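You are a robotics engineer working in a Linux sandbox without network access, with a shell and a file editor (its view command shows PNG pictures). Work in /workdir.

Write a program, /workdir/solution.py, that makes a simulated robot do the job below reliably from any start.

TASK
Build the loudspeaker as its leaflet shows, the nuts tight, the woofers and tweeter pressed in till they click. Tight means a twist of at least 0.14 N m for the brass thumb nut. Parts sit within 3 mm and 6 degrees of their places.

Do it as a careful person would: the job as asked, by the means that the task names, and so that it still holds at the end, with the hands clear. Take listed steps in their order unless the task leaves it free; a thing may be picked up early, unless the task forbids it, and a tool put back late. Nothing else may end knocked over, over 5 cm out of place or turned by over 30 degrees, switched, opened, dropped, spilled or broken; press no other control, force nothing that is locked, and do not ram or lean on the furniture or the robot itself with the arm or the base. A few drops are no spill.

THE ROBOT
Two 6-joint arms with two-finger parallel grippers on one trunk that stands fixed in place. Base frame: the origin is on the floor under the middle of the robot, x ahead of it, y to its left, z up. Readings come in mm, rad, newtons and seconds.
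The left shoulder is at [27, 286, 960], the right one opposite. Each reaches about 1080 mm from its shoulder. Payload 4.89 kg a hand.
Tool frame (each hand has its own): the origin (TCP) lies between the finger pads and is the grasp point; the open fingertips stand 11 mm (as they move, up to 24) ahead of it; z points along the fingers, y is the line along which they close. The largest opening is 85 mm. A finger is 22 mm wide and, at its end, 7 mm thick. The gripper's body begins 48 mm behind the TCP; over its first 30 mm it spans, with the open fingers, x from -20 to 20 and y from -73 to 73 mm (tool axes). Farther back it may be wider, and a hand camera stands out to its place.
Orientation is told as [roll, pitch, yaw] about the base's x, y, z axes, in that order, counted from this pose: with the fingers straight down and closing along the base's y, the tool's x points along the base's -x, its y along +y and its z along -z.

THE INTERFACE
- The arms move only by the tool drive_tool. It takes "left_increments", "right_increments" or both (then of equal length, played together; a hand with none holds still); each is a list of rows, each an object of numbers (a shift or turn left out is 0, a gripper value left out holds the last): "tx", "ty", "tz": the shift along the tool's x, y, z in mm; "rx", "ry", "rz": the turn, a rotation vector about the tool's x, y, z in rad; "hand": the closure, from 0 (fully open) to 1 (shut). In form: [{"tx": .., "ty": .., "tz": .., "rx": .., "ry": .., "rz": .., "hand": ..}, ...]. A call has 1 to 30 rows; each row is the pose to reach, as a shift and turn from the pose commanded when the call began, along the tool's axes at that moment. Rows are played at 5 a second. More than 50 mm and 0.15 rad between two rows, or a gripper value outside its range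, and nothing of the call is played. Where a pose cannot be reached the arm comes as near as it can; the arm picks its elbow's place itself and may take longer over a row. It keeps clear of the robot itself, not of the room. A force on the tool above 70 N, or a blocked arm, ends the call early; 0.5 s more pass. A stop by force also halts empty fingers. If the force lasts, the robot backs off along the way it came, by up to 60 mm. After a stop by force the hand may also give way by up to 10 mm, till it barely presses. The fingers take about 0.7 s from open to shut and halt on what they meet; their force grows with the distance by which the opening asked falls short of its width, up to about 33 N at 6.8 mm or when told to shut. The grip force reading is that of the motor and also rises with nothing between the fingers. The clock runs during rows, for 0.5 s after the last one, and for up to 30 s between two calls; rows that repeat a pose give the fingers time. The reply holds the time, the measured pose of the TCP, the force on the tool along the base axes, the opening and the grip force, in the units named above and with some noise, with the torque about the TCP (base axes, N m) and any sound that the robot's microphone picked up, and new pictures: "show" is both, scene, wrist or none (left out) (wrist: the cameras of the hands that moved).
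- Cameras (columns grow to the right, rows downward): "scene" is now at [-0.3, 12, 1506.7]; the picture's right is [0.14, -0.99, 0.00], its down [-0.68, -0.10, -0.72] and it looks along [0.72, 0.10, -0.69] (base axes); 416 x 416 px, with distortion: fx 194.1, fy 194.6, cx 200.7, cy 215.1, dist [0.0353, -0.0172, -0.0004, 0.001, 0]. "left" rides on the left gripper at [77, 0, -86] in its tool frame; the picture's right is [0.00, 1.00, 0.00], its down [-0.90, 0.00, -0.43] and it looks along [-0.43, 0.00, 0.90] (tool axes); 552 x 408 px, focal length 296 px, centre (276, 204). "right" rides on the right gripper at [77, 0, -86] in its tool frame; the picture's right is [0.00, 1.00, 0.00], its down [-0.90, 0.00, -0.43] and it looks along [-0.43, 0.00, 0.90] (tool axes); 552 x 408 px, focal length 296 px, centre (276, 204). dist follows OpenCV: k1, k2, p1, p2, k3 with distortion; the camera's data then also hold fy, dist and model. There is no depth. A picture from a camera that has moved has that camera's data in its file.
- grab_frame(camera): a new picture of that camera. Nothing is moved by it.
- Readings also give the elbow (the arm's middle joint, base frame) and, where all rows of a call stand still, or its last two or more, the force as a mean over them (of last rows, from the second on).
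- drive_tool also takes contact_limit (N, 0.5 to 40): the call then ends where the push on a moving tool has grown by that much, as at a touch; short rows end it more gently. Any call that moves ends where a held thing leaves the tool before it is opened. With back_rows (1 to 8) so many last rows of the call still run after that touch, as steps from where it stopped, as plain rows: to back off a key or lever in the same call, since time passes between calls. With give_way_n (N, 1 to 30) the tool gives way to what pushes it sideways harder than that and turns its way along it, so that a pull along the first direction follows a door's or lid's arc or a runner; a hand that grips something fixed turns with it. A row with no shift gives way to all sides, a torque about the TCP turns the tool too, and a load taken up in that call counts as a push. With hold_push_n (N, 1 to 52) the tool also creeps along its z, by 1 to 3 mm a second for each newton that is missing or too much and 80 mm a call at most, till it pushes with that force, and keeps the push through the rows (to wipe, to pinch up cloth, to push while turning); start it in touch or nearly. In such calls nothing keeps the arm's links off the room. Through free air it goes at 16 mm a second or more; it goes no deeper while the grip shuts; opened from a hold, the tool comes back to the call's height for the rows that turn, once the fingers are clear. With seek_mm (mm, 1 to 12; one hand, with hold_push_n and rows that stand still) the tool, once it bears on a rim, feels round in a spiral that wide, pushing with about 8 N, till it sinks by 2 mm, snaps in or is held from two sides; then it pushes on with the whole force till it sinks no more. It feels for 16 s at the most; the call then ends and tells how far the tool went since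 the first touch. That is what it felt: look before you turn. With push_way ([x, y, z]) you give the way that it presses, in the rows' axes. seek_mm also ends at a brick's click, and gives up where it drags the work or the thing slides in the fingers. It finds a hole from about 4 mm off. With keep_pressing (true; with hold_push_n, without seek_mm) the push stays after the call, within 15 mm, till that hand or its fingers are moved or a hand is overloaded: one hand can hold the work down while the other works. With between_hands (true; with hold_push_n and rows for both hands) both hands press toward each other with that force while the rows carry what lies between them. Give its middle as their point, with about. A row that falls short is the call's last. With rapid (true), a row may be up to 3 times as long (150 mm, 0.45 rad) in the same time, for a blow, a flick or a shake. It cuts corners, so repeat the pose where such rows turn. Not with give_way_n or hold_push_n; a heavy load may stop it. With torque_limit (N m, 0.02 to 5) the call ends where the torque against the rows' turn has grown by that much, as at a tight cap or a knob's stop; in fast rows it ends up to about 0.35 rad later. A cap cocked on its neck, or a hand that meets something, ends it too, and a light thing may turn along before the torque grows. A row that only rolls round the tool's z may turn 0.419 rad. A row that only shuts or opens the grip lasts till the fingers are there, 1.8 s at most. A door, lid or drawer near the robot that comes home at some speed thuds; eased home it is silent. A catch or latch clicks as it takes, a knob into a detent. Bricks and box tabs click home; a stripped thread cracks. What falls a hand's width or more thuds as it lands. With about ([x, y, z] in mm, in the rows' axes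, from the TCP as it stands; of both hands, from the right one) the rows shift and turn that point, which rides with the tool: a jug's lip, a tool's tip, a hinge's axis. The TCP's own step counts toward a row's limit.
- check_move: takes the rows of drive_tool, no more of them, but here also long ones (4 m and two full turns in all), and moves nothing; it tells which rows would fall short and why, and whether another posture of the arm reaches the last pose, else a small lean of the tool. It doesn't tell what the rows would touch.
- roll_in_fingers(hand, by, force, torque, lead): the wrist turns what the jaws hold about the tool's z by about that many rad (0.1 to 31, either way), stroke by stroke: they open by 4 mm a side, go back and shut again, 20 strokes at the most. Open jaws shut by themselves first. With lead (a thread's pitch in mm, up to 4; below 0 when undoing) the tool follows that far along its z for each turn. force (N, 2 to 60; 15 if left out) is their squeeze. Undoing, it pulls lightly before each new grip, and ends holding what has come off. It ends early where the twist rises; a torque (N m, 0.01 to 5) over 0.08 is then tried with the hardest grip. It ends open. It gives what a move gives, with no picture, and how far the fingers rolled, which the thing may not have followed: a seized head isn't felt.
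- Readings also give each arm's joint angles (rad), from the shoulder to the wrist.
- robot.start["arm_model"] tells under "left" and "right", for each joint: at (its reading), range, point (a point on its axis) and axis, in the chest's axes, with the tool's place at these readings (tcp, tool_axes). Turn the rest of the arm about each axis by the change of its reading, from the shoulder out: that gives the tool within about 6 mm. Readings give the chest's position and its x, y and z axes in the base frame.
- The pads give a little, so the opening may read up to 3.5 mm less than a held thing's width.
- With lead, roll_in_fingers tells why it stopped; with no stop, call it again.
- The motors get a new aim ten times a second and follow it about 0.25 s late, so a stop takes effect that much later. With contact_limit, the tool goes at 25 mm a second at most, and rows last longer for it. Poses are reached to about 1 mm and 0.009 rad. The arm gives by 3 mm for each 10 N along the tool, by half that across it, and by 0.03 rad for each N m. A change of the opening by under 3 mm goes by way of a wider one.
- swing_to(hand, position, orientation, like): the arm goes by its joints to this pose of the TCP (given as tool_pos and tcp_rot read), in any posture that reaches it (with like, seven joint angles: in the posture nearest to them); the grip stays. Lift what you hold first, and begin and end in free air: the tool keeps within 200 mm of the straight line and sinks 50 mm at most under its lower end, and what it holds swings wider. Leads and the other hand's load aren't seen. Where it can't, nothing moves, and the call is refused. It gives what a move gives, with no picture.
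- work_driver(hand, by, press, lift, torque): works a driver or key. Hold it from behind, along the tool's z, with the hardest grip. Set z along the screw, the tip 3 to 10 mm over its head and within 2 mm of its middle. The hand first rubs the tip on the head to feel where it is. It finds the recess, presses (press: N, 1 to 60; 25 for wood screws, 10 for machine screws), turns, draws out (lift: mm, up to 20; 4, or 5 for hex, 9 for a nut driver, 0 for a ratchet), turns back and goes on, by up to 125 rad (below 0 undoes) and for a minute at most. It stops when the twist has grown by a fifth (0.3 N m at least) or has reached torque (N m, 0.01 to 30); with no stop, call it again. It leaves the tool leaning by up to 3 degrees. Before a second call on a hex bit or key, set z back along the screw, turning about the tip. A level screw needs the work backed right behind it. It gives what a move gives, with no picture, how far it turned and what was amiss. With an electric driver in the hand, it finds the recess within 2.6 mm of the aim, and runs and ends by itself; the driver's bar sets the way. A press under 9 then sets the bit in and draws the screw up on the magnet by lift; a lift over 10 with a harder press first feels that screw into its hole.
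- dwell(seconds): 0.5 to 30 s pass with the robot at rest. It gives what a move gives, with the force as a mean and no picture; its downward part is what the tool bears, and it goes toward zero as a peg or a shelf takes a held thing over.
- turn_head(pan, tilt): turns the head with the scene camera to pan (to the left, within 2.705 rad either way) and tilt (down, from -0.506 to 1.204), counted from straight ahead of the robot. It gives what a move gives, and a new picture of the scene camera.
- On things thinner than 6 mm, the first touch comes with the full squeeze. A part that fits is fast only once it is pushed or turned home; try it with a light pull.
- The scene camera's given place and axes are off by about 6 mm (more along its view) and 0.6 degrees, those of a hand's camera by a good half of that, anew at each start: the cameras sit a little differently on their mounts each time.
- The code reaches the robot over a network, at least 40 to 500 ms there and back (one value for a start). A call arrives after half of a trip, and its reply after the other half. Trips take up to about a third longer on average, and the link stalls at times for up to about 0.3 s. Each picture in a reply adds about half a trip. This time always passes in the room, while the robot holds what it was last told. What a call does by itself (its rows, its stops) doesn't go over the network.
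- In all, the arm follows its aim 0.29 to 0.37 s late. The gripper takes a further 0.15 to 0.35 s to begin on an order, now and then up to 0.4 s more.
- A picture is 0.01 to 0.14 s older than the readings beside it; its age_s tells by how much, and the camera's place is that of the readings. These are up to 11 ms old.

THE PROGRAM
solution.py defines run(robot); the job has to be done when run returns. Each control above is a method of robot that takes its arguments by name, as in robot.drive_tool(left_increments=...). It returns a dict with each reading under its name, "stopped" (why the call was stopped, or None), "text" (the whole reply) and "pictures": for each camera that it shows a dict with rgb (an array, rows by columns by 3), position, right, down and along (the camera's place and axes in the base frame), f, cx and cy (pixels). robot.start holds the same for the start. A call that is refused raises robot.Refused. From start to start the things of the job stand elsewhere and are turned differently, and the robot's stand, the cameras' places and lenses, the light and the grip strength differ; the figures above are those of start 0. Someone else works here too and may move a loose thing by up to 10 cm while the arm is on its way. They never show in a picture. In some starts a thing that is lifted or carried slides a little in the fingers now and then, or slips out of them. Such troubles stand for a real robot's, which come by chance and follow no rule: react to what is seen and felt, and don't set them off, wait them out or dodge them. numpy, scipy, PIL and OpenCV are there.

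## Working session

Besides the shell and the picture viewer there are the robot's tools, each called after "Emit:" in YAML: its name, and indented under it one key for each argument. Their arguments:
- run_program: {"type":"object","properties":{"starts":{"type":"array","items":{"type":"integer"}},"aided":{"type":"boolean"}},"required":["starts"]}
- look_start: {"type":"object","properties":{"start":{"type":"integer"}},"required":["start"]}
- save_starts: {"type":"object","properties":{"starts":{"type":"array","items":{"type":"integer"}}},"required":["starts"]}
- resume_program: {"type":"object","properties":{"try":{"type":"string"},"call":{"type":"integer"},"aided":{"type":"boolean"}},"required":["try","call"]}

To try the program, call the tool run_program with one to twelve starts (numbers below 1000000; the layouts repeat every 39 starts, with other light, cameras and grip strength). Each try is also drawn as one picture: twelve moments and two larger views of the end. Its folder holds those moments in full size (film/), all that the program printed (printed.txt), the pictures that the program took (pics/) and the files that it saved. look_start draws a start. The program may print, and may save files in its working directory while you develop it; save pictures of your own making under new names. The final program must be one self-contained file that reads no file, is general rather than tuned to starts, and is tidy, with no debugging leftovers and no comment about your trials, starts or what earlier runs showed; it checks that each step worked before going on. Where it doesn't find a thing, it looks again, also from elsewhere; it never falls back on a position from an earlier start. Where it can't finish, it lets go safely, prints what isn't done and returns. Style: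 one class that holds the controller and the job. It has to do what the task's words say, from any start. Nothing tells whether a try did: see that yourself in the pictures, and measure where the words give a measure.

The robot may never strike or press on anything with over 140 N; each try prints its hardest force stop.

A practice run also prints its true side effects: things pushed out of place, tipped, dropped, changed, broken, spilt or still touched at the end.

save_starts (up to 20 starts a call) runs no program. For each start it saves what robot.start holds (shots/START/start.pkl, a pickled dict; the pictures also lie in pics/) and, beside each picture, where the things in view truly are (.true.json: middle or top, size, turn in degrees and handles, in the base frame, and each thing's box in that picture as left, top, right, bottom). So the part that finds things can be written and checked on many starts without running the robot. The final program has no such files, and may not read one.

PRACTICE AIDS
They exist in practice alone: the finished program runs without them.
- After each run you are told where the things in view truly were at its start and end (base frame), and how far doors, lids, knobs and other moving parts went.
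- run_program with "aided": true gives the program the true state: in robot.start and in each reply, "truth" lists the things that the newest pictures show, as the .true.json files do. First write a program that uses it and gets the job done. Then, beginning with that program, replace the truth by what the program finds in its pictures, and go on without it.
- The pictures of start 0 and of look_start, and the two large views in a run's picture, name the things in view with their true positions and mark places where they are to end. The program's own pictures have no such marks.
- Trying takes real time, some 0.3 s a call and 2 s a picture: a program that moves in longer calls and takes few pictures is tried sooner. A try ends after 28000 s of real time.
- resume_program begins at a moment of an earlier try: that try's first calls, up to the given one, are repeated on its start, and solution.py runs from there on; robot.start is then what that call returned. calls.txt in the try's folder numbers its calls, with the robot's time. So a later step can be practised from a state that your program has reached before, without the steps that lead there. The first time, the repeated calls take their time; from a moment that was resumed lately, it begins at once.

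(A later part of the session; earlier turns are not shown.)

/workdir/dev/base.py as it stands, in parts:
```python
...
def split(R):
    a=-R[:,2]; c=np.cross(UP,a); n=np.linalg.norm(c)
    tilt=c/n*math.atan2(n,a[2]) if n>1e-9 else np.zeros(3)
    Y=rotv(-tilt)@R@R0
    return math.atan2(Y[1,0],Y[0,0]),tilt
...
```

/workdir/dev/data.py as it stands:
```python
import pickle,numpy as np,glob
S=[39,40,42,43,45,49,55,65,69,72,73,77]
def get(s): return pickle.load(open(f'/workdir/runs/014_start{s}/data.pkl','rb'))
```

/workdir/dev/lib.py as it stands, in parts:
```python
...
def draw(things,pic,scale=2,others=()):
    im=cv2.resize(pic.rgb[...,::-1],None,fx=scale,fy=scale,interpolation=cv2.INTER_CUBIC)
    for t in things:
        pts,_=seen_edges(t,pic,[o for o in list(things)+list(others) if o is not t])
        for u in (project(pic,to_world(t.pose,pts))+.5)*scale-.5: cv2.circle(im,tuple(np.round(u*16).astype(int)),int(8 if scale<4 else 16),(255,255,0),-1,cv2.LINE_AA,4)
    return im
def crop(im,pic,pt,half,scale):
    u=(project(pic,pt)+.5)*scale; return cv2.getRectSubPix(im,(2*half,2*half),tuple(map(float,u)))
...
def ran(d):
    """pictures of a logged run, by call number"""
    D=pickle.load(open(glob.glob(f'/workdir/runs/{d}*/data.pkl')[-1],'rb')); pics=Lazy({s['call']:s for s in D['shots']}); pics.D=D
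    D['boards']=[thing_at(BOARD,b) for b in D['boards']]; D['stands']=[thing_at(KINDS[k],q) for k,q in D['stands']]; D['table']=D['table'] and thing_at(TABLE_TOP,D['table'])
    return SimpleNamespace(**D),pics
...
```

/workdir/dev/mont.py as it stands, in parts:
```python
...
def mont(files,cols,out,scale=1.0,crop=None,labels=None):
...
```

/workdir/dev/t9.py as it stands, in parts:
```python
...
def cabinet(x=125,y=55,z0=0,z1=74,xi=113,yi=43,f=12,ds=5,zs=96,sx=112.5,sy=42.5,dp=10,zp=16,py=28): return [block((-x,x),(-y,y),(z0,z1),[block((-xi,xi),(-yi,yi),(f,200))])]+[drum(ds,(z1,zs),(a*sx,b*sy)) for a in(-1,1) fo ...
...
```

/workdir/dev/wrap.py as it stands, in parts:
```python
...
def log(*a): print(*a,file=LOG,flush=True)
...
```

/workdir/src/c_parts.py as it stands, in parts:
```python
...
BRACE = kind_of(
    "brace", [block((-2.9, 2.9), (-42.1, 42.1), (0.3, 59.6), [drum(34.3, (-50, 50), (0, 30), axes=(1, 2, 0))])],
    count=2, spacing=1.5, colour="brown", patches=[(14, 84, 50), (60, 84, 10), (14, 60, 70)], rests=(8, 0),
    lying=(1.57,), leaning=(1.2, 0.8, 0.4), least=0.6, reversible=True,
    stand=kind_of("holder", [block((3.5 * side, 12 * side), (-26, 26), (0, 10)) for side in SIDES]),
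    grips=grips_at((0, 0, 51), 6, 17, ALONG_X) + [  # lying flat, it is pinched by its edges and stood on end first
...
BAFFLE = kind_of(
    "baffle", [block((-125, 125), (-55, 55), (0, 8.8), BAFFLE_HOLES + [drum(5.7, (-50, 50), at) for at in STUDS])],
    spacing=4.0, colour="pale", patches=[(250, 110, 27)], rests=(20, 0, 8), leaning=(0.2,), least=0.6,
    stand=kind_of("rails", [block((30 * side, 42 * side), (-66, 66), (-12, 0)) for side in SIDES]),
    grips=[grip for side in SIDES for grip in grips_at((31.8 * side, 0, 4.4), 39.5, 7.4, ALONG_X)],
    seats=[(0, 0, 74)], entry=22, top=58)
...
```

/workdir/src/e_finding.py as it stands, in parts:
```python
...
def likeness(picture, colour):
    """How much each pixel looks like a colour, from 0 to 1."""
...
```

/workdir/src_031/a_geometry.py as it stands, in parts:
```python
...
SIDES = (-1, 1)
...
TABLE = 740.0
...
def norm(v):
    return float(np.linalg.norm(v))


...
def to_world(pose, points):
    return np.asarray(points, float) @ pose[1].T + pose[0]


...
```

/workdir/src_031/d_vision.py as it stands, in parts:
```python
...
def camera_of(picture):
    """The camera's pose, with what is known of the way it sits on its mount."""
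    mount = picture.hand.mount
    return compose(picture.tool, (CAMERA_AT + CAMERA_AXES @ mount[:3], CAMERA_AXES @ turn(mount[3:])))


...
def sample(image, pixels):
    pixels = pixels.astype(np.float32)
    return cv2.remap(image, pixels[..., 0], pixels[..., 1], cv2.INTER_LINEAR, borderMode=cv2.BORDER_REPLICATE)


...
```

```bash
cd /workdir/dev; cat > show2.py <<'E'
from lib import *
# show2.py run:call:x,y,z ... : crops round a place in the cabinet's frame
ims=[];lab=[]
for a in sys.argv[1:]:
    r,c,pt=a.split(':'); D,P=ran('034_start'+r if len(r)==3 else r); c=int(c); pt=np.array(pt.split(','),float)
    for k in [k for k in P if k>c][:2]:
        p=P[k]; im=draw(p.loose,p,2); ims.append(crop(im,p,to_world(p.cabinet.pose,pt),135,2)); lab.append(f'{r} {k}')
mont(ims,6,'/workdir/v/a.png',labels=lab)
E
OMP_NUM_THREADS=1 timeout 500 python show2.py 109:240:101,167,12 111:275:399,195,3 113:241:52,120,14 106:227:167,-44,15 110:302:98,89,13 107:314:38,-2,84 108:256:65,2,54 112:386:50,-2,54 114:272:59,4,83 107:676:77,-81,52 110:419:241,-20,50 111:342:51,-94,42 112:1823:36,-94,73 113:564:194,-39,54 114:670:1,-131,4
```

```text
(no output)
```

View /workdir/v/a.png

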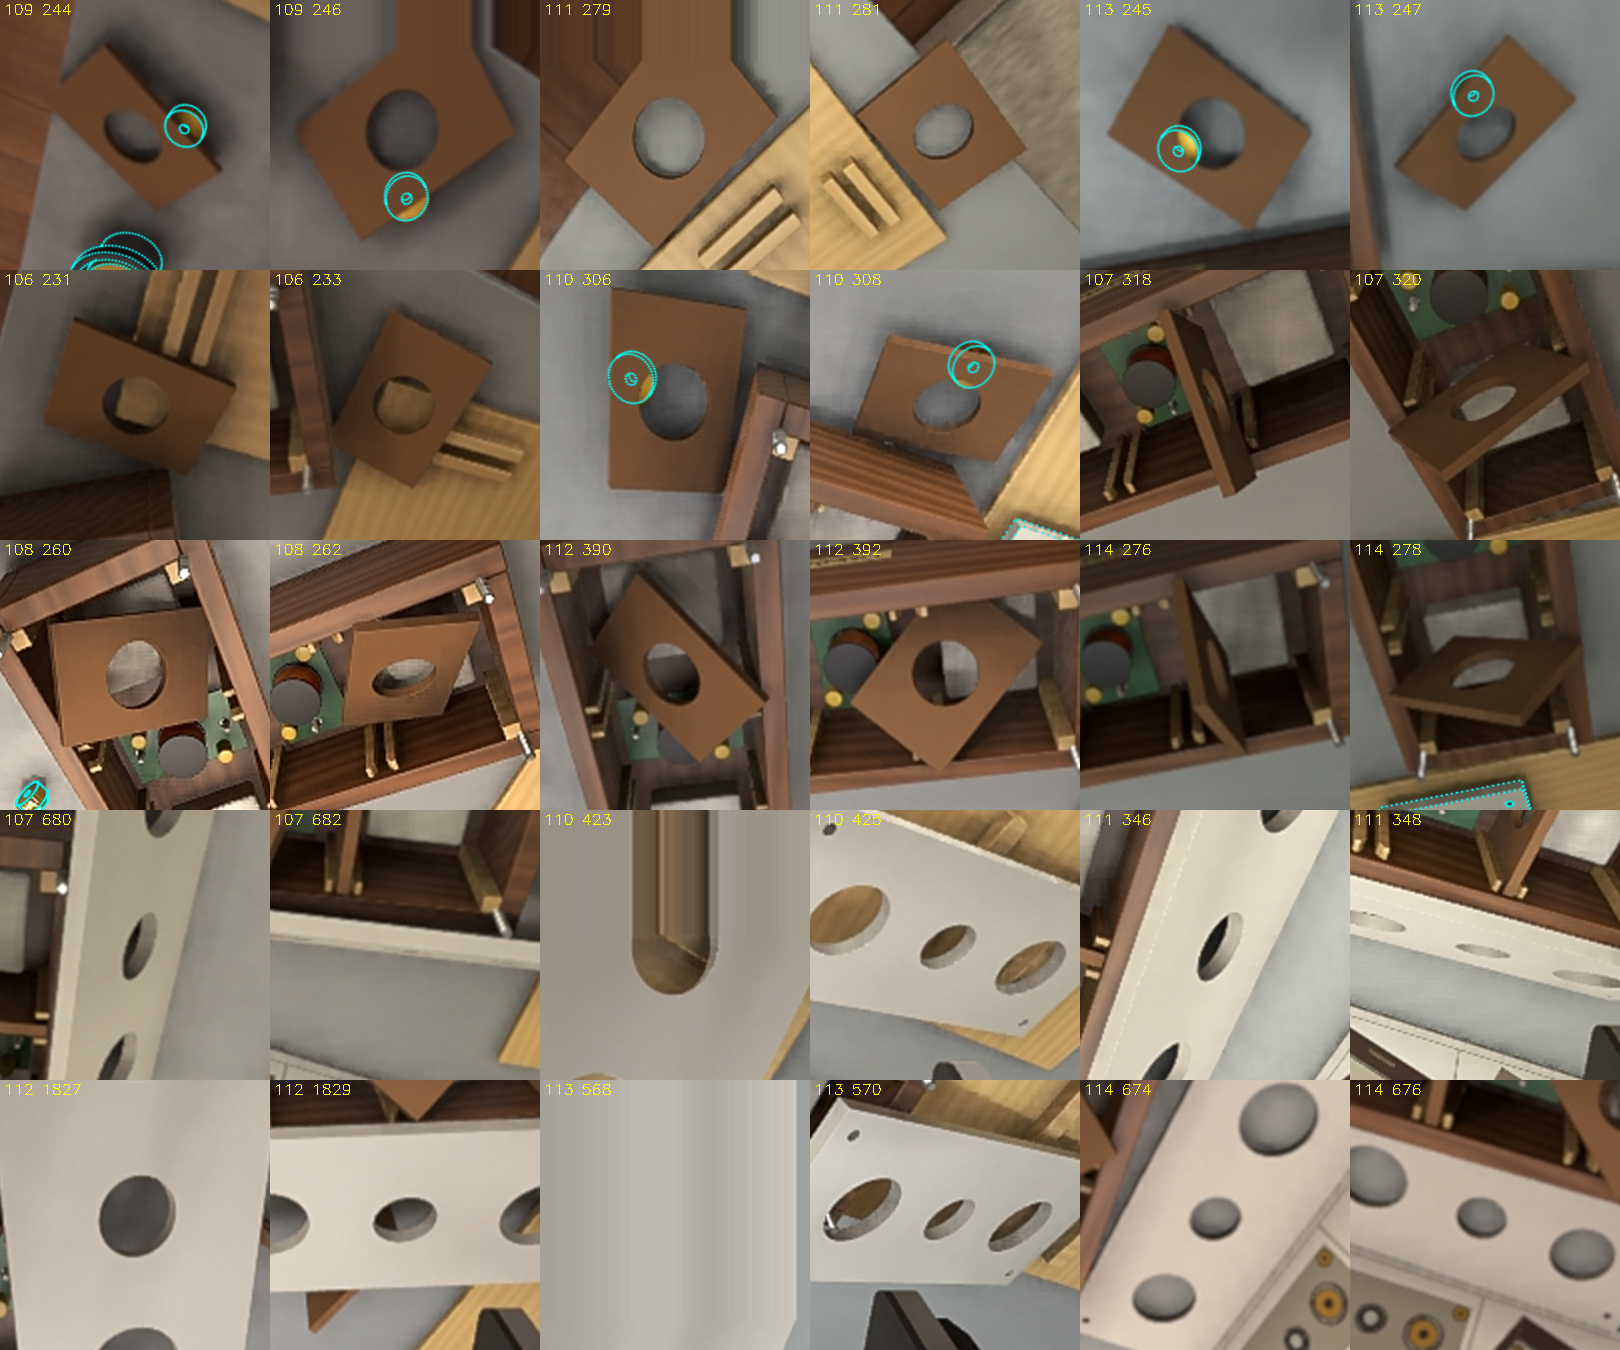

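```bash
cd /workdir/dev; cat > hole.py <<'E'
def round_holes(picture, colour, diameter):
    """Yields the centres and axes that the round holes seen in surfaces of a colour may have."""
    edges = cv2.Canny(np.uint8(np.clip(75 * np.log(picture.smooth / 10 + 1), 0, 255)), 14, 30, L2gradient=True)
    alike, camera = likeness(picture, colour), camera_of(picture)
    outlines, nesting = cv2.findContours(cv2.dilate(edges, np.ones((3, 3))), cv2.RETR_CCOMP, cv2.CHAIN_APPROX_NONE)
    for outline, links in zip(outlines, nesting[0]):
        hull = cv2.convexHull(outline)[:, 0].astype(float)
        outward = hull - hull.mean(0)
        if links[3] >= 0 or len(hull) < 12 or sample(alike, (hull + 0.15 * outward)[None]).mean() < 0.5:
            continue
        hull -= 1.2 * outward / np.linalg.norm(outward, axis=1, keepdims=True)
        x, y = ((hull - picture.centre) / picture.focal).T
        a, b, c, d, e, f = np.linalg.svd(np.column_stack([x * x, y * y, x ** 0, 2 * x * y, 2 * x, 2 * y]))[2][-1]
        cone = np.array([[a, d, e], [d, b, f], [e, f, c]])
        (low, mid, high), axes = np.linalg.eigh(-cone * np.sign(np.linalg.det(cone)))
        axes = camera[1] @ axes * np.sign(axes[2, 0])
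        for side in SIDES if mid > 0 else ():
            along, across = math.sqrt((mid - low) / (high - low)), side * math.sqrt((high - mid) / (high - low))
            yield (camera[0] + diameter / 2 / math.sqrt(-low * high) * axes @ (high * along, 0, low * across),
                   axes @ (along, 0, across))
E
cat > x.py <<'E'
from lib import *
exec(open('hole.py').read())
CASES=[a.split(':') for a in '109:240:101,167,12 111:275:399,195,3 113:241:52,120,14 106:227:167,-44,15 110:302:98,89,13 107:314:38,-2,84 108:256:65,2,54 112:386:50,-2,54 114:272:59,4,83 114:322:47,3,78 115:253:-37,1,42 107:676:77,-81,52 110:419:241,-20,50 111:342:51,-94,42 112:1823:36,-94,73 113:564:194,-39,54 114:670:1,-131,4 105:373:105,-49,79'.split()]
if __name__=='__main__':
  for i,(r,c,pt) in enumerate(CASES):
    D,P=ran('034_start'+r); pt=np.array(pt.split(','),float); kind,dia=(BRACE,34.3) if i<11 else (BAFFLE,32.7); o=[]
    for k in [k for k in P if k>int(c)][:2]:
        p=P[k]; w=to_world(p.cabinet.pose,pt); H=list(round_holes(p,kind.colour,dia)); H2=[h for h in H if TABLE-25<h[0][2]<TABLE+130]
        b=sorted(H2,key=lambda h:norm(h[0]-w))[:2]
        o.append(f'{len(H)//2},{len(H2)//2} '+' '.join(f'{norm(h[0]-w):.0f}/{math.degrees(math.acos(abs(h[1][2]))):.0f}' for h in b))
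    print(r,c,kind.name,' | '.join(o))
E
cp x.py cases.py; OMP_NUM_THREADS=1 timeout 500 python x.py
```

```text
109 240 brace 5,2 4/69 4/12 | 1,1 5/1 5/15
111 275 brace 2,1 12/16 12/5 | 1,1 9/2 9/55
113 241 brace 1,1 8/19 8/22 | 1,1 13/65 13/20
106 227 brace 1,1 14/52 14/19 | 2,1 22/49 22/14
110 302 brace 2,1 8/20 9/25 | 1,1 5/51 5/10
107 314 brace 0,0  | 0,0 
108 256 brace 1,1 12/41 12/35 | 0,0 
112 386 brace 1,1 4/60 4/32 | 2,1 7/16 7/40
114 272 brace 0,0  | 0,0 
114 322 brace 1,1 1/59 1/3 | 1,1 12/87 12/2
115 253 brace 0,0  | 0,0 
107 676 baffle 9,4 15/82 15/55 | 2,1 218/63 218/36
110 419 baffle 8,3 2/21 2/22 | 10,4 15/85 15/14
111 342 baffle 7,4 14/82 14/46 | 3,2 39/66 39/44
112 1823 baffle 8,3 7/37 7/8 | 3,1 10/85 10/10
113 564 baffle 2,0  | 7,4 18/72 18/18
114 670 baffle 9,5 11/69 11/2 | 7,4 18/73 18/3
105 373 baffle 7,1 8/7 8/19 | 5,2 16/86 16/6
```

```bash
cd /workdir; ls; wc -l src/*; cat dev/build.sh; cat src/a_geometry* src/b_solids* src/c_parts*
```

```text
__pycache__
dev
pics
runs
shots
solution.py
src
src_023
src_031
start0
v
  198 src/a_geometry.py
  111 src/b_solids.py
  181 src/c_parts.py
  181 src/d_vision.py
  190 src/e_finding.py
  200 src/f_planning.py
  691 src/g_builder.py
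 1752 total
#!/bin/bash
# build.sh        -> solution.py with logging;  build.sh final -> the clean file
cd /workdir; cat src/*.py > solution.py; [ "$1" = final ] || cat dev/wrap.py >> solution.py
python -m py_compile solution.py && python -m pyflakes solution.py 2>/dev/null; wc -l solution.py
"""Builds the loudspeaker of the leaflet: crossover, pads, braces, baffle, thumb nuts, drivers.

Lengths are in mm, angles in rad, forces in N. A pose is a pair (position, rotation matrix).
"""
import functools
import itertools
import math
import re
from types import SimpleNamespace

import cv2
import numpy as np
from scipy.spatial import ConvexHull
from scipy.spatial.transform import Rotation

SIDES = (-1, 1)
UP = np.array([0.0, 0.0, 1.0])
FINGERS_DOWN = np.diag([-1.0, 1.0, -1.0])
CAMERA_AT = np.array([76.8, 0.0, -85.8])
CAMERA_AXES = np.array([[0.0, 1.0, 0.0], [-0.9026, 0.0, -0.4305], [-0.4305, 0.0, 0.9026]]).T
SIGHT_LEAN = 0.27  # from the tool's z to the middle of what the camera sees past the fingers
ARM_SPAN = 817.0
ROLL_RANGE = 2.95
MOUNT_SLACK = np.array([4.0, 4.0, 4.0, 0.01, 0.01, 0.01])
TABLE = 740.0
FARTHEST = 1160.0
CELL = 3.0
LEAST_MATCH = 0.4
EASY_REACH = 888.0
CLEAR_HEIGHT = TABLE + 110.0
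HOVER = 40.0
STEEPEST = 0.95
EASY_LEAN = 0.85
PITCHES = sorted(np.arange(-20, 21) * 0.15, key=abs)
PAST = (np.array([-50.0, 0.0, -100.0]), np.eye(3))  # the tool's step to where its camera sees what was under it
OPEN = 85.0
WORK_DEPTH = 370.0  # from the table's front edge; the leaflet stands behind
NUDGES = [(0.33 * k ** 0.5 + 0.02 * k) * np.array([math.cos(2.4 * k), math.sin(2.4 * k), 0.7 * math.sin(1.7 * k)])
          for k in range(32)]  # a spiral of shifts, each with a turn given as the way of the part's far end
NUT_PITCH = 0.8
NUT_TORQUE = 0.2
AT_REST = (np.zeros(3), np.eye(3))


# ---------------------------------------------------------------- geometry

def norm(v):
    return float(np.linalg.norm(v))


def unit(v):
    return np.asarray(v, float) / max(norm(v), 1e-12)


def wrap(angle, period=2 * math.pi):
    return (angle + period / 2) % period - period / 2


def turn(vector):
    """Rotation matrix of a rotation vector."""
    return cv2.Rodrigues(np.asarray(vector, float))[0]


def turn_vector(rot):
    return Rotation.from_matrix(rot).as_rotvec()


def spin(yaw):
    c, s = math.cos(yaw), math.sin(yaw)
    return np.array([[c, -s, 0.0], [s, c, 0.0], [0.0, 0.0, 1.0]])


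def flat_pose(x, y, z, yaw=0.0):
    return np.array([x, y, z], float), spin(yaw)


def compose(a, b):
    return a[0] + a[1] @ b[0], a[1] @ b[1]


def inverse(a):
    return -a[1].T @ a[0], a[1].T


def shifted(pose, by):
    return pose[0] + by, pose[1]


def to_world(pose, points):
    return np.asarray(points, float) @ pose[1].T + pose[0]


def to_local(pose, points):
    return (np.asarray(points, float) - pose[0]) @ pose[1]


def tilt_of(rot):
    """Angle between a frame's z and the vertical."""
    return math.acos(min(1.0, max(-1.0, rot[2, 2])))


def yaw_and_tilt(rot):
    """Splits a rotation into a yaw, followed by a tilt given as a level rotation vector."""
    axis = np.array([-rot[1, 2], rot[0, 2], 0.0])
    tilt = (unit(axis) if norm(axis) > 1e-9 else np.array([1.0, 0.0, 0.0])) * tilt_of(rot)
    level = turn(-tilt) @ rot
    return math.atan2(level[1, 0], level[0, 0]), tilt


def yaw_of(rot):
    return yaw_and_tilt(rot)[0]


def upright(rot):
    """A tool's rotation with the same yaw, and the fingers straight down."""
    return spin(yaw_of(rot @ FINGERS_DOWN)) @ FINGERS_DOWN


def row_of(step):
    """A row of drive_tool for a pose in the tool's frame."""
    return dict(zip(("tx", "ty", "tz", "rx", "ry", "rz"), map(float, [*step[0], *turn_vector(step[1])])))


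# ---------------------------------------------------------------- arm and gripper

def hand_of(name, side, wall):
    """One arm with its camera. wall is a pose whose y points to the wall that its links must stay short of."""
    return SimpleNamespace(name=name, side=side, shoulder=np.array([60.0, 420.0 * side, 960.0]), wall=wall,
                           mount=np.zeros(6), grey=np.zeros(3))


def arm_state(hand, pose):
    """For a tool pose: the reach to spare, the room to the wall, the wrist's roll and the arm's azimuth."""
    x_axis, z_axis = pose[1][:, 0], pose[1][:, 2]
    wrist = pose[0] - 242.0 * z_axis - hand.shoulder
    radius = max(math.hypot(wrist[0], wrist[1]), 135.0)
    azimuth = math.atan2(wrist[1], wrist[0]) + hand.side * math.asin(134.0 / radius)
    across = np.array([-math.sin(azimuth), math.cos(azimuth), 0.0])
    ahead = unit([-z_axis[2] * across[1], z_axis[2] * across[0], z_axis[0] * across[1] - z_axis[1] * across[0]])
    forearm = wrist - 100.0 * ahead + hand.side * 134.0 * across
    links = to_local(hand.wall, [hand.shoulder + forearm, pose[0] - 100.0 * z_axis + 20.0 * x_axis])[:, 1]
    return SimpleNamespace(spare=min(ARM_SPAN - norm(forearm), norm(forearm) - 220.0, radius - 250.0),
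                           room=min(-links - (46.0, 70.0)), azimuth=azimuth,
                           roll=math.atan2(-pose[1][:, 1] @ ahead, -x_axis @ ahead))


def reachable(hand, pose, spare=6.0):
    arm = arm_state(hand, pose)
    return arm.spare > spare and arm.room > 0 and abs(arm.roll) < ROLL_RANGE


def pulled_in(hand, pose):
    """The pose, shifted toward the shoulder as far as the arm needs."""
    inward = unit((hand.shoulder - pose[0]) * [1, 1, 0])
    for _ in range(60):
        if arm_state(hand, pose).spare > 6:
            break
        pose = shifted(pose, 3 * inward)
    return pose


def within_reach(hand, points, spare=0.0):
    """Whether a hand comes down straight on these places."""
    return np.linalg.norm((points - hand.shoulder)[..., :2], axis=-1) < EASY_REACH - spare


def nearer_hand(hands, point):
    return min(hands, key=lambda hand: norm((point - hand.shoulder)[:2]))


def heading_to(hand, point):
    way = point - hand.shoulder
    return math.atan2(way[1], way[0])


def tip_length(width):
    """How far the fingertips stand ahead of the TCP at an opening."""
    return float(np.interp(width, [0, 21, 42.5, 53, 64.4, 75, 85], [23.9, 24.0, 22.0, 20.2, 17.7, 14.6, 10.7]))


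def viewing_pose(target, distance, heading, lean):
    """Tool pose whose camera looks at target, along heading, leaning by lean from straight down."""
    rot = spin(heading) @ turn([0.0, SIGHT_LEAN - lean, 0.0]) @ FINGERS_DOWN
    along = spin(heading) @ np.array([math.sin(lean), 0.0, -math.cos(lean)])
    return np.asarray(target, float) - distance * along - rot @ CAMERA_AT, rot


def route(hand, start, goal, step):
    """Poses from start to goal on a straight line, rolling the way that the wrist allows."""
    yaw0, tilt0 = yaw_and_tilt(start[1] @ FINGERS_DOWN)
    yaw1, tilt1 = yaw_and_tilt(goal[1] @ FINGERS_DOWN)
    before, after = arm_state(hand, start), arm_state(hand, goal)
    swing = after.roll + after.azimuth - before.roll - before.azimuth
    swing += wrap(yaw1 - yaw0 - swing)
    count = max(1, math.ceil(norm(goal[0] - start[0]) / step), math.ceil(math.hypot(swing, norm(tilt1 - tilt0)) / 0.125))
    return [(start[0] + k * (goal[0] - start[0]),
             turn(tilt0 + k * (tilt1 - tilt0)) @ spin(yaw0 + k * swing) @ FINGERS_DOWN)
            for k in np.arange(1, count + 1) / count]


# ---------------------------------------------------------------- solids

def block(x, y, z, hollows=(), drawn=True):
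    """A box, given by its three ranges. Its edges are looked for in pictures if it is drawn."""
    ranges = np.sort(np.array([x, y, z], float), axis=1)
    return SimpleNamespace(round=False, axes=[0, 1, 2], middle=ranges.mean(1), half=np.ptp(ranges, axis=1) / 2,
                           hollows=hollows, drawn=drawn)


def drum(diameter, z, at=(0.0, 0.0), hollows=(), drawn=True, axes=(0, 1, 2)):
    """A cylinder. Its own x, y and z run along the given axes of the thing."""
    solid = block(*[(c - diameter / 2, c + diameter / 2) for c in at], z, hollows, drawn)
    solid.round, solid.axes = True, list(axes)
    return solid


def ring(diameter, z):
    """A circle that is only seen."""
    return drum(diameter, (z, z))


def solid_distance(solid, points):
    """Signed distance of points from a solid."""
    off = np.abs(points[..., solid.axes] - solid.middle)
    if solid.round:
        off = np.stack([np.hypot(off[..., 0], off[..., 1]), off[..., 2]], -1) - solid.half[1:]
    else:
        off = off - solid.half
    distance = np.linalg.norm(np.maximum(off, 0.0), axis=-1) + np.minimum(off.max(-1), 0.0)
    for hollow in solid.hollows:
        distance = np.maximum(distance, -solid_distance(hollow, points))
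    return distance


def ray_span(solid, points, ways):
    """Where rays enter and leave a solid, hollows aside."""
    start, way = points[:, solid.axes] - solid.middle, ways[:, solid.axes] + 1e-9
    a, b = (-solid.half - start) / way, (solid.half - start) / way
    enter, leave = np.minimum(a, b).max(1), np.maximum(a, b).min(1)
    if solid.round:
        square = (way[:, :2] ** 2).sum(1)
        nearest = -(start[:, :2] * way[:, :2]).sum(1) / square
        chord = np.sqrt(np.maximum(nearest ** 2 - ((start[:, :2] ** 2).sum(1) - solid.half[0] ** 2) / square, 0.0))
        enter, leave = np.maximum(enter, nearest - chord), np.minimum(leave, nearest + chord)
    return np.maximum(enter, 0.0), leave


def hidden(solids, points, eye):
    """Which points the solids hide from the eye."""
    ways = eye - points
    ways /= np.linalg.norm(ways, axis=1, keepdims=True)
    blocked = np.zeros(len(points), bool)
    for solid in solids:
        enter, leave = ray_span(solid, points, ways)
        through = leave - enter
        for hollow in solid.hollows:
            a, b = ray_span(hollow, points, ways)
            through -= np.maximum(np.minimum(b, leave) - np.maximum(a, enter), 0.0)
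        blocked |= through > 0.3
    return blocked


def solid_edges(solid, eye, spacing, parent=None):
    """Points on the edges of a solid and its hollows, with their tangents, outlines for this eye included."""
    half, middle = solid.half, solid.middle
    low, high = middle[2] - half[2], middle[2] + half[2]
    if parent is not None:
        centre, reach = parent.middle[solid.axes[2]], parent.half[solid.axes[2]]
        low, high = max(low, centre - reach), min(high, centre + reach)
    lines, edges = [], []
    if solid.round:
        angles = np.linspace(0, 2 * math.pi, max(10, round(2 * math.pi * half[0] / spacing)), endpoint=False)
        outward = np.stack([np.cos(angles), np.sin(angles), 0 * angles], 1)
        edges = [(half[0] * outward + [*middle[:2], z], np.cross(UP, outward)) for z in {low, high}]
        off = (eye[solid.axes] - middle)[:2]
        if parent is None and norm(off) > half[0]:
            for side in (-1, 1):
                angle = math.atan2(off[1], off[0]) + side * math.acos(half[0] / norm(off))
                foot = middle[:2] + half[0] * np.array([math.cos(angle), math.sin(angle)])
                lines.append(([*foot, low], [*foot, high]))
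    else:
        feet = middle[:2] + half[:2] * np.array([[1, 1], [-1, 1], [-1, -1], [1, -1]])
        for a, b in zip(feet, np.roll(feet, 1, 0)):
            lines += [([*a, low], [*b, low]), ([*a, high], [*b, high]), ([*a, low], [*a, high])]
    for a, b in np.unique(np.reshape(lines, (-1, 2, 3)), axis=0):
        count = round(norm(b - a) / spacing)
        shares = (np.arange(count)[:, None] + 0.5) / max(count, 1)
        edges.append((a + shares * (b - a), np.tile(unit(b - a), (count, 1))))
    back = np.argsort(solid.axes)
    edges = [(points[:, back], tangents[:, back]) for points, tangents in edges]
    return edges + [edge for hollow in solid.hollows if hollow.drawn
                    for edge in solid_edges(hollow, eye, spacing, solid)]


def finger_solids(width):
    """Palm and fingers at an opening, in the tool's frame."""
    tip, inner = tip_length(width), width / 2
    solids = [block((-20, 20), (-38, 38), (-80, -48))]
    for side in SIDES:
        solids += [block((-11, 11), (side * inner, side * (inner + 7)), (tip - 38, tip)),
                   block((-8, 8), (side * (inner + 7), side * (inner + 14.5)), (tip - 38, tip - 5)),
                   block((-19, 19), (side * (inner - 1), side * (inner + 31)), (-58, tip - 40))]
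    return solids


def hand_solids():
    """Knuckles, body, wrist, camera and plug, in the tool's frame."""
    return [block((-19, 19), (-70, 70), (-95, -56)), drum(76, (-170, -80)), drum(100, (-300, -170)),
            block((30, 92), (-15, 15), (-118, -85)), block((-56, 0), (-25, 25), (-122, -84))]


# ---------------------------------------------------------------- the parts

def kind_of(name, solids, **facts):
    """A kind of thing. Its frame lies in the middle of its underside.

    count: how many there are
    colour, patches: its colour, and the patches of it (length, width, height) by which it is found from above
    rests: the heights over the table at which it may stand
    lying, leaning: the tilts at which it can lie by itself, apart from upright, and those tried against a support
    least: the share of its edges that a picture has to show
    reversible: whether it is the same either way up
    stand: what it rests on at first, and what stays behind
    grips: the ways to hold it, the usual one first
    seats: its places in the cabinet's frame
    entry: from how far above its seat it passes close by something
    catch: the lowest height over its seat at which it catches if it is a little off, if that is not its entry
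    proud: how far above its seat it rests until it is turned or pressed home
    lean: how far it is tipped on its inner edge when let go, so that the hand clears the wall
    top: the opening at which the fingertips press on it
    clicks: whether it is held by a catch
    """
    kind = SimpleNamespace(name=name, solids=solids, count=1, spacing=2.0, round=False, rests=(0, 8), lying=(),
                           leaning=(), least=LEAST_MATCH, reversible=False, stand=None, catch=facts.get("entry"), proud=0.0, lean=0.0, clicks=False)
    vars(kind).update(facts)
    kind.points = np.vstack([edge[0] for solid in solids for edge in solid_edges(solid, 1e4 * UP, 5.0)])
    kind.middle, kind.half = (kind.points.min(0) + kind.points.max(0)) / 2, np.ptp(kind.points, axis=0) / 2
    kind.radius = np.linalg.norm(kind.points - kind.middle, axis=1).max()
    return kind


def grips_at(centre, width, depth, yaws, fitting=True, pitches=PITCHES, stance=np.eye(3)):
    """Grips round a centre, with the fingertips so deep past it, pitched about the line on which they close.

    A grip's hold is the tool's pose in the part's frame. A fitting grip suits the part's seat.
    stance is how the part is turned when it is set down; centre and yaws are given for that.
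    """
    grips = []
    for pitch, yaw in itertools.product(pitches, yaws):
        rot = spin(yaw) @ turn([0.0, pitch, 0.0]) @ FINGERS_DOWN
        hold = stance.T @ (centre + (depth - tip_length(width)) * rot[:, 2]), stance.T @ rot
        grips.append(SimpleNamespace(hold=hold, width=width, depth=depth, pitch=pitch, stance=stance,
                                     fitting=fitting and not pitch))
    return grips


def end_grips(length):
    """Grips on the two ends of a round part that lies on its side."""
    return [grip for yaw in ALL_ROUND for grip in grips_at(
        (0, -length / 2, 0), length, 0, ALONG_Y, False, [0], turn([math.pi / 2, 0, 0]) @ spin(yaw))]


ALONG_X, ALONG_Y = (math.pi / 2, -math.pi / 2), (0.0, math.pi)
ALL_ROUND = np.arange(24) * math.pi / 12
FLOOR = 12.0
STUDS = [(112.5, 42.5), (-112.5, -42.5), (112.5, -42.5), (-112.5, 42.5)]
BOX = [block((-125, 125), (-55, 55), (0, 74), [block((-113.2, 113.2), (-43.2, 43.2), (FLOOR, 200))])]
BAFFLE_HOLES = [drum(44.7, (-200, 200), (72 * side, 0)) for side in SIDES] + [drum(32.7, (-200, 200))]

TABLE_TOP = kind_of(
    "table", [block((0, 0), (-611, 611), (0, 0))] + [block((0, 500), (611 * side,) * 2, (0, 0)) for side in SIDES],
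    spacing=8.0)
CABINET = kind_of(
    "cabinet", BOX + [drum(3.6, (74, 96), at) for at in STUDS] + [drum(9.4, (12, 16), (0, 28 * side)) for side in SIDES],
    spacing=4.0, colour="brown", patches=[(250, 110, 60)], rests=(0,),
    grips=[grip for side in SIDES for x, y in ((0, 49), (65, 49), (-65, 49), (119, 0))
           for grip in grips_at((x * side, y * side, 66), 12, 12, ALONG_Y if y else ALONG_X, pitches=[0])])
CLOSED_CABINET = kind_of(
    "cabinet", BOX + [block((-125, 125), (-55, 55), (74, 82.8), BAFFLE_HOLES)] + [drum(3.6, (83, 96), at) for at in STUDS],
    spacing=4.0, colour="pale", patches=[(250, 110, 83)], rests=(0,))
BOARD = kind_of(
    "board", [block((-155, 155), (-135, 135), (0, 8))],
    count=2, spacing=5.0, colour="wood", patches=[(310, 270, 8)], rests=(0,))
CROSSOVER = kind_of(
    "crossover board",
    [block((-22, 22), (-36.1, 36.1), (0, 1.2), [drum(4.6, (-9, 9), (0, 28 * side)) for side in SIDES]),
     drum(29.5, (1.2, 23.7))] + [drum(8.5, (1.2, 15), (15 * side, 22 * side)) for side in SIDES],
    colour="green", patches=[(44, 72, 6), (30, 60, 22)], lying=(1.9, 3.14), leaning=(0.5,), least=0.55,
    grips=grips_at((0, 0, 17), 29.5, 6, ALONG_X) + grips_at((0, 0, 17), 29.5, 6, ALL_ROUND, False)
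    + grips_at((0, 0, 1), 44, 10, ALONG_X, False) + grips_at((0, 0, 1), 72, 10, ALONG_Y, False),
    seats=[(0, 0, 16)], entry=58, catch=6, top=6)
PAD = kind_of(
    "damping pad", [block((-25.7, 25.7), (-28.7, 28.7), (1.5, 17.4)), block((-22, 22), (-25, 25), (0, 20), drawn=False)],
    count=2, colour="pale", patches=[(52, 58, 22), (20, 56, 40)], lying=(1.57,), leaning=(0.45,), reversible=True,
    grips=grips_at((0, 0, 14), 52, 4, ALONG_X) + grips_at((0, 0, 14), 58, 4, ALONG_Y, False),
    seats=[(74.7 * side, 0, FLOOR) for side in SIDES], entry=62, lean=0.3, top=6)
BRACE = kind_of(
    "brace", [block((-2.9, 2.9), (-42.1, 42.1), (0.3, 59.6), [drum(34.3, (-50, 50), (0, 30), axes=(1, 2, 0))])],
    count=2, spacing=1.5, colour="brown", patches=[(14, 84, 50), (60, 84, 10), (14, 60, 70)], rests=(8, 0),
    lying=(1.57,), leaning=(1.2, 0.8, 0.4), least=0.6, reversible=True,
    stand=kind_of("holder", [block((3.5 * side, 12 * side), (-26, 26), (0, 10)) for side in SIDES]),
    grips=grips_at((0, 0, 51), 6, 17, ALONG_X) + [  # lying flat, it is pinched by its edges and stood on end first
        grip for face, end, yaw in itertools.product(SIDES, SIDES, ALONG_Y)
        for grip in grips_at((5.9 * face, -30 * end, -7.8), 60, 0, [yaw], False, [0.785 * face * math.cos(yaw)],
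                             turn([end * math.pi / 2, 0, 0]))],
    seats=[(36 * side, 0, FLOOR) for side in SIDES], entry=62, catch=58, top=0)
BAFFLE = kind_of(
    "baffle", [block((-125, 125), (-55, 55), (0, 8.8), BAFFLE_HOLES + [drum(5.7, (-50, 50), at) for at in STUDS])],
    spacing=4.0, colour="pale", patches=[(250, 110, 27)], rests=(20, 0, 8), leaning=(0.2,), least=0.6,
    stand=kind_of("rails", [block((30 * side, 42 * side), (-66, 66), (-12, 0)) for side in SIDES]),
    grips=[grip for side in SIDES for grip in grips_at((31.8 * side, 0, 4.4), 39.5, 7.4, ALONG_X)],
    seats=[(0, 0, 74)], entry=22, top=58)
NUT = kind_of(
    "thumb nut", [drum(20.8, (3.8, 12.7), hollows=[drum(5, (-9, 20))]), drum(14, (0, 3.8))],
    count=4, spacing=1.2, round=True, colour="brass", patches=[(21, 21, 14)], lying=(0.85, 1.57, 3.14),
    grips=grips_at((0, 0, 8.3), 22, 3.3, ALL_ROUND) + end_grips(13),
    seats=[(*at, 83) for at in STUDS], entry=13, proud=6.0, top=10)
TWEETER = kind_of(
    "tweeter",
    [drum(41.6, (18, 25.4), hollows=[drum(33, (0, 50), drawn=False)]), drum(28, (0, 17)), ring(32.6, 26.6), ring(17, 22.4)],
    round=True, colour="black", patches=[(40, 40, 24)], lying=(1.15, 3.14), least=0.5,
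    grips=grips_at((0, 0, 22), 42, 3.2, ALL_ROUND) + grips_at((0, 0, 6), 28, 3.2, ALL_ROUND, False, PITCHES[17:])
    + end_grips(26),
    seats=[(0, 0, 66.8)], entry=17, proud=1.0, top=30, clicks=True)
WOOFER = kind_of(
    "woofer",
    [drum(55.8, (28, 35.4), hollows=[drum(47, (0, 50), drawn=False)]), drum(40, (0, 27)),
     ring(46.8, 36.4), ring(37.3, 33.9), ring(13.4, 28.9)],
    count=2, round=True, colour="driver", patches=[(54, 54, 32)], lying=(1.26, 3.14), least=0.5,
    grips=grips_at((0, 0, 32), 56, 3.2, ALL_ROUND) + grips_at((0, 0, 13), 40, 4, ALL_ROUND, False, PITCHES[17:])
    + end_grips(36),
    seats=[(72 * side, 0, 57) for side in SIDES], entry=27, proud=1.0, top=44, clicks=True)
LEAFLET_ORDER = (CROSSOVER, PAD, BRACE, BAFFLE, NUT, TWEETER, WOOFER)
SEARCH_ORDER = (BAFFLE, CROSSOVER, BRACE, WOOFER, TWEETER, PAD, NUT)

OPEN_FINGERS = kind_of("fingers", [face for side in SIDES for face in (
    block((11, 11), (44.1 * side, 49.2 * side), (-26.7, 7.9)),
    block((-10.6, 11), (42.5 * side, 42.5 * side), (-26.7, 10.7)))], spacing=1.0)


@functools.lru_cache(None)
def gripper_kind(width, whole):
    return kind_of("gripper", finger_solids(width) + (hand_solids() if whole else []))


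def thing_at(kind, pose):
    return SimpleNamespace(kind=kind, pose=pose, seen=0, match=0.0, score=0.0)


def gripper_at(pose, width, whole=True):
    return thing_at(gripper_kind(round(width), whole), pose)


def middle_of(thing):
    return to_world(thing.pose, thing.kind.middle)


def points_of(thing):
    return to_world(thing.pose, thing.kind.points)


def lowest(thing):
    return points_of(thing)[:, 2].min()


def without(things, thing):
    return [other for other in things if other is not thing]


def of_kind(things, kind):
    return [thing for thing in things if thing.kind is kind]


def outside(things, places):
    """How far places lie outside the outline that spans some things, seen from above."""
    sides = ConvexHull(np.vstack([points_of(thing)[:, :2] for thing in things])).equations
    return functools.reduce(np.maximum, (places[..., :2] @ side[:2] + side[2] for side in sides))


def ways_up(thing):
    """The poses that a thing may be taken to have."""
    flip = turn([0.0, math.pi, 0.0])
    return [thing.pose, compose(thing.pose, (thing.kind.middle - flip @ thing.kind.middle, flip))][:1 + thing.kind.reversible]


def resting(kind, place, level, rot):
    """The pose of a part that lies on a level, with its middle over a place."""
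    offset = rot @ kind.middle
    sunk = (kind.points @ rot[2]).min() - kind.points[:, 2].min()
    return np.array([place[0] - offset[0], place[1] - offset[1], level - sunk]), rot
```

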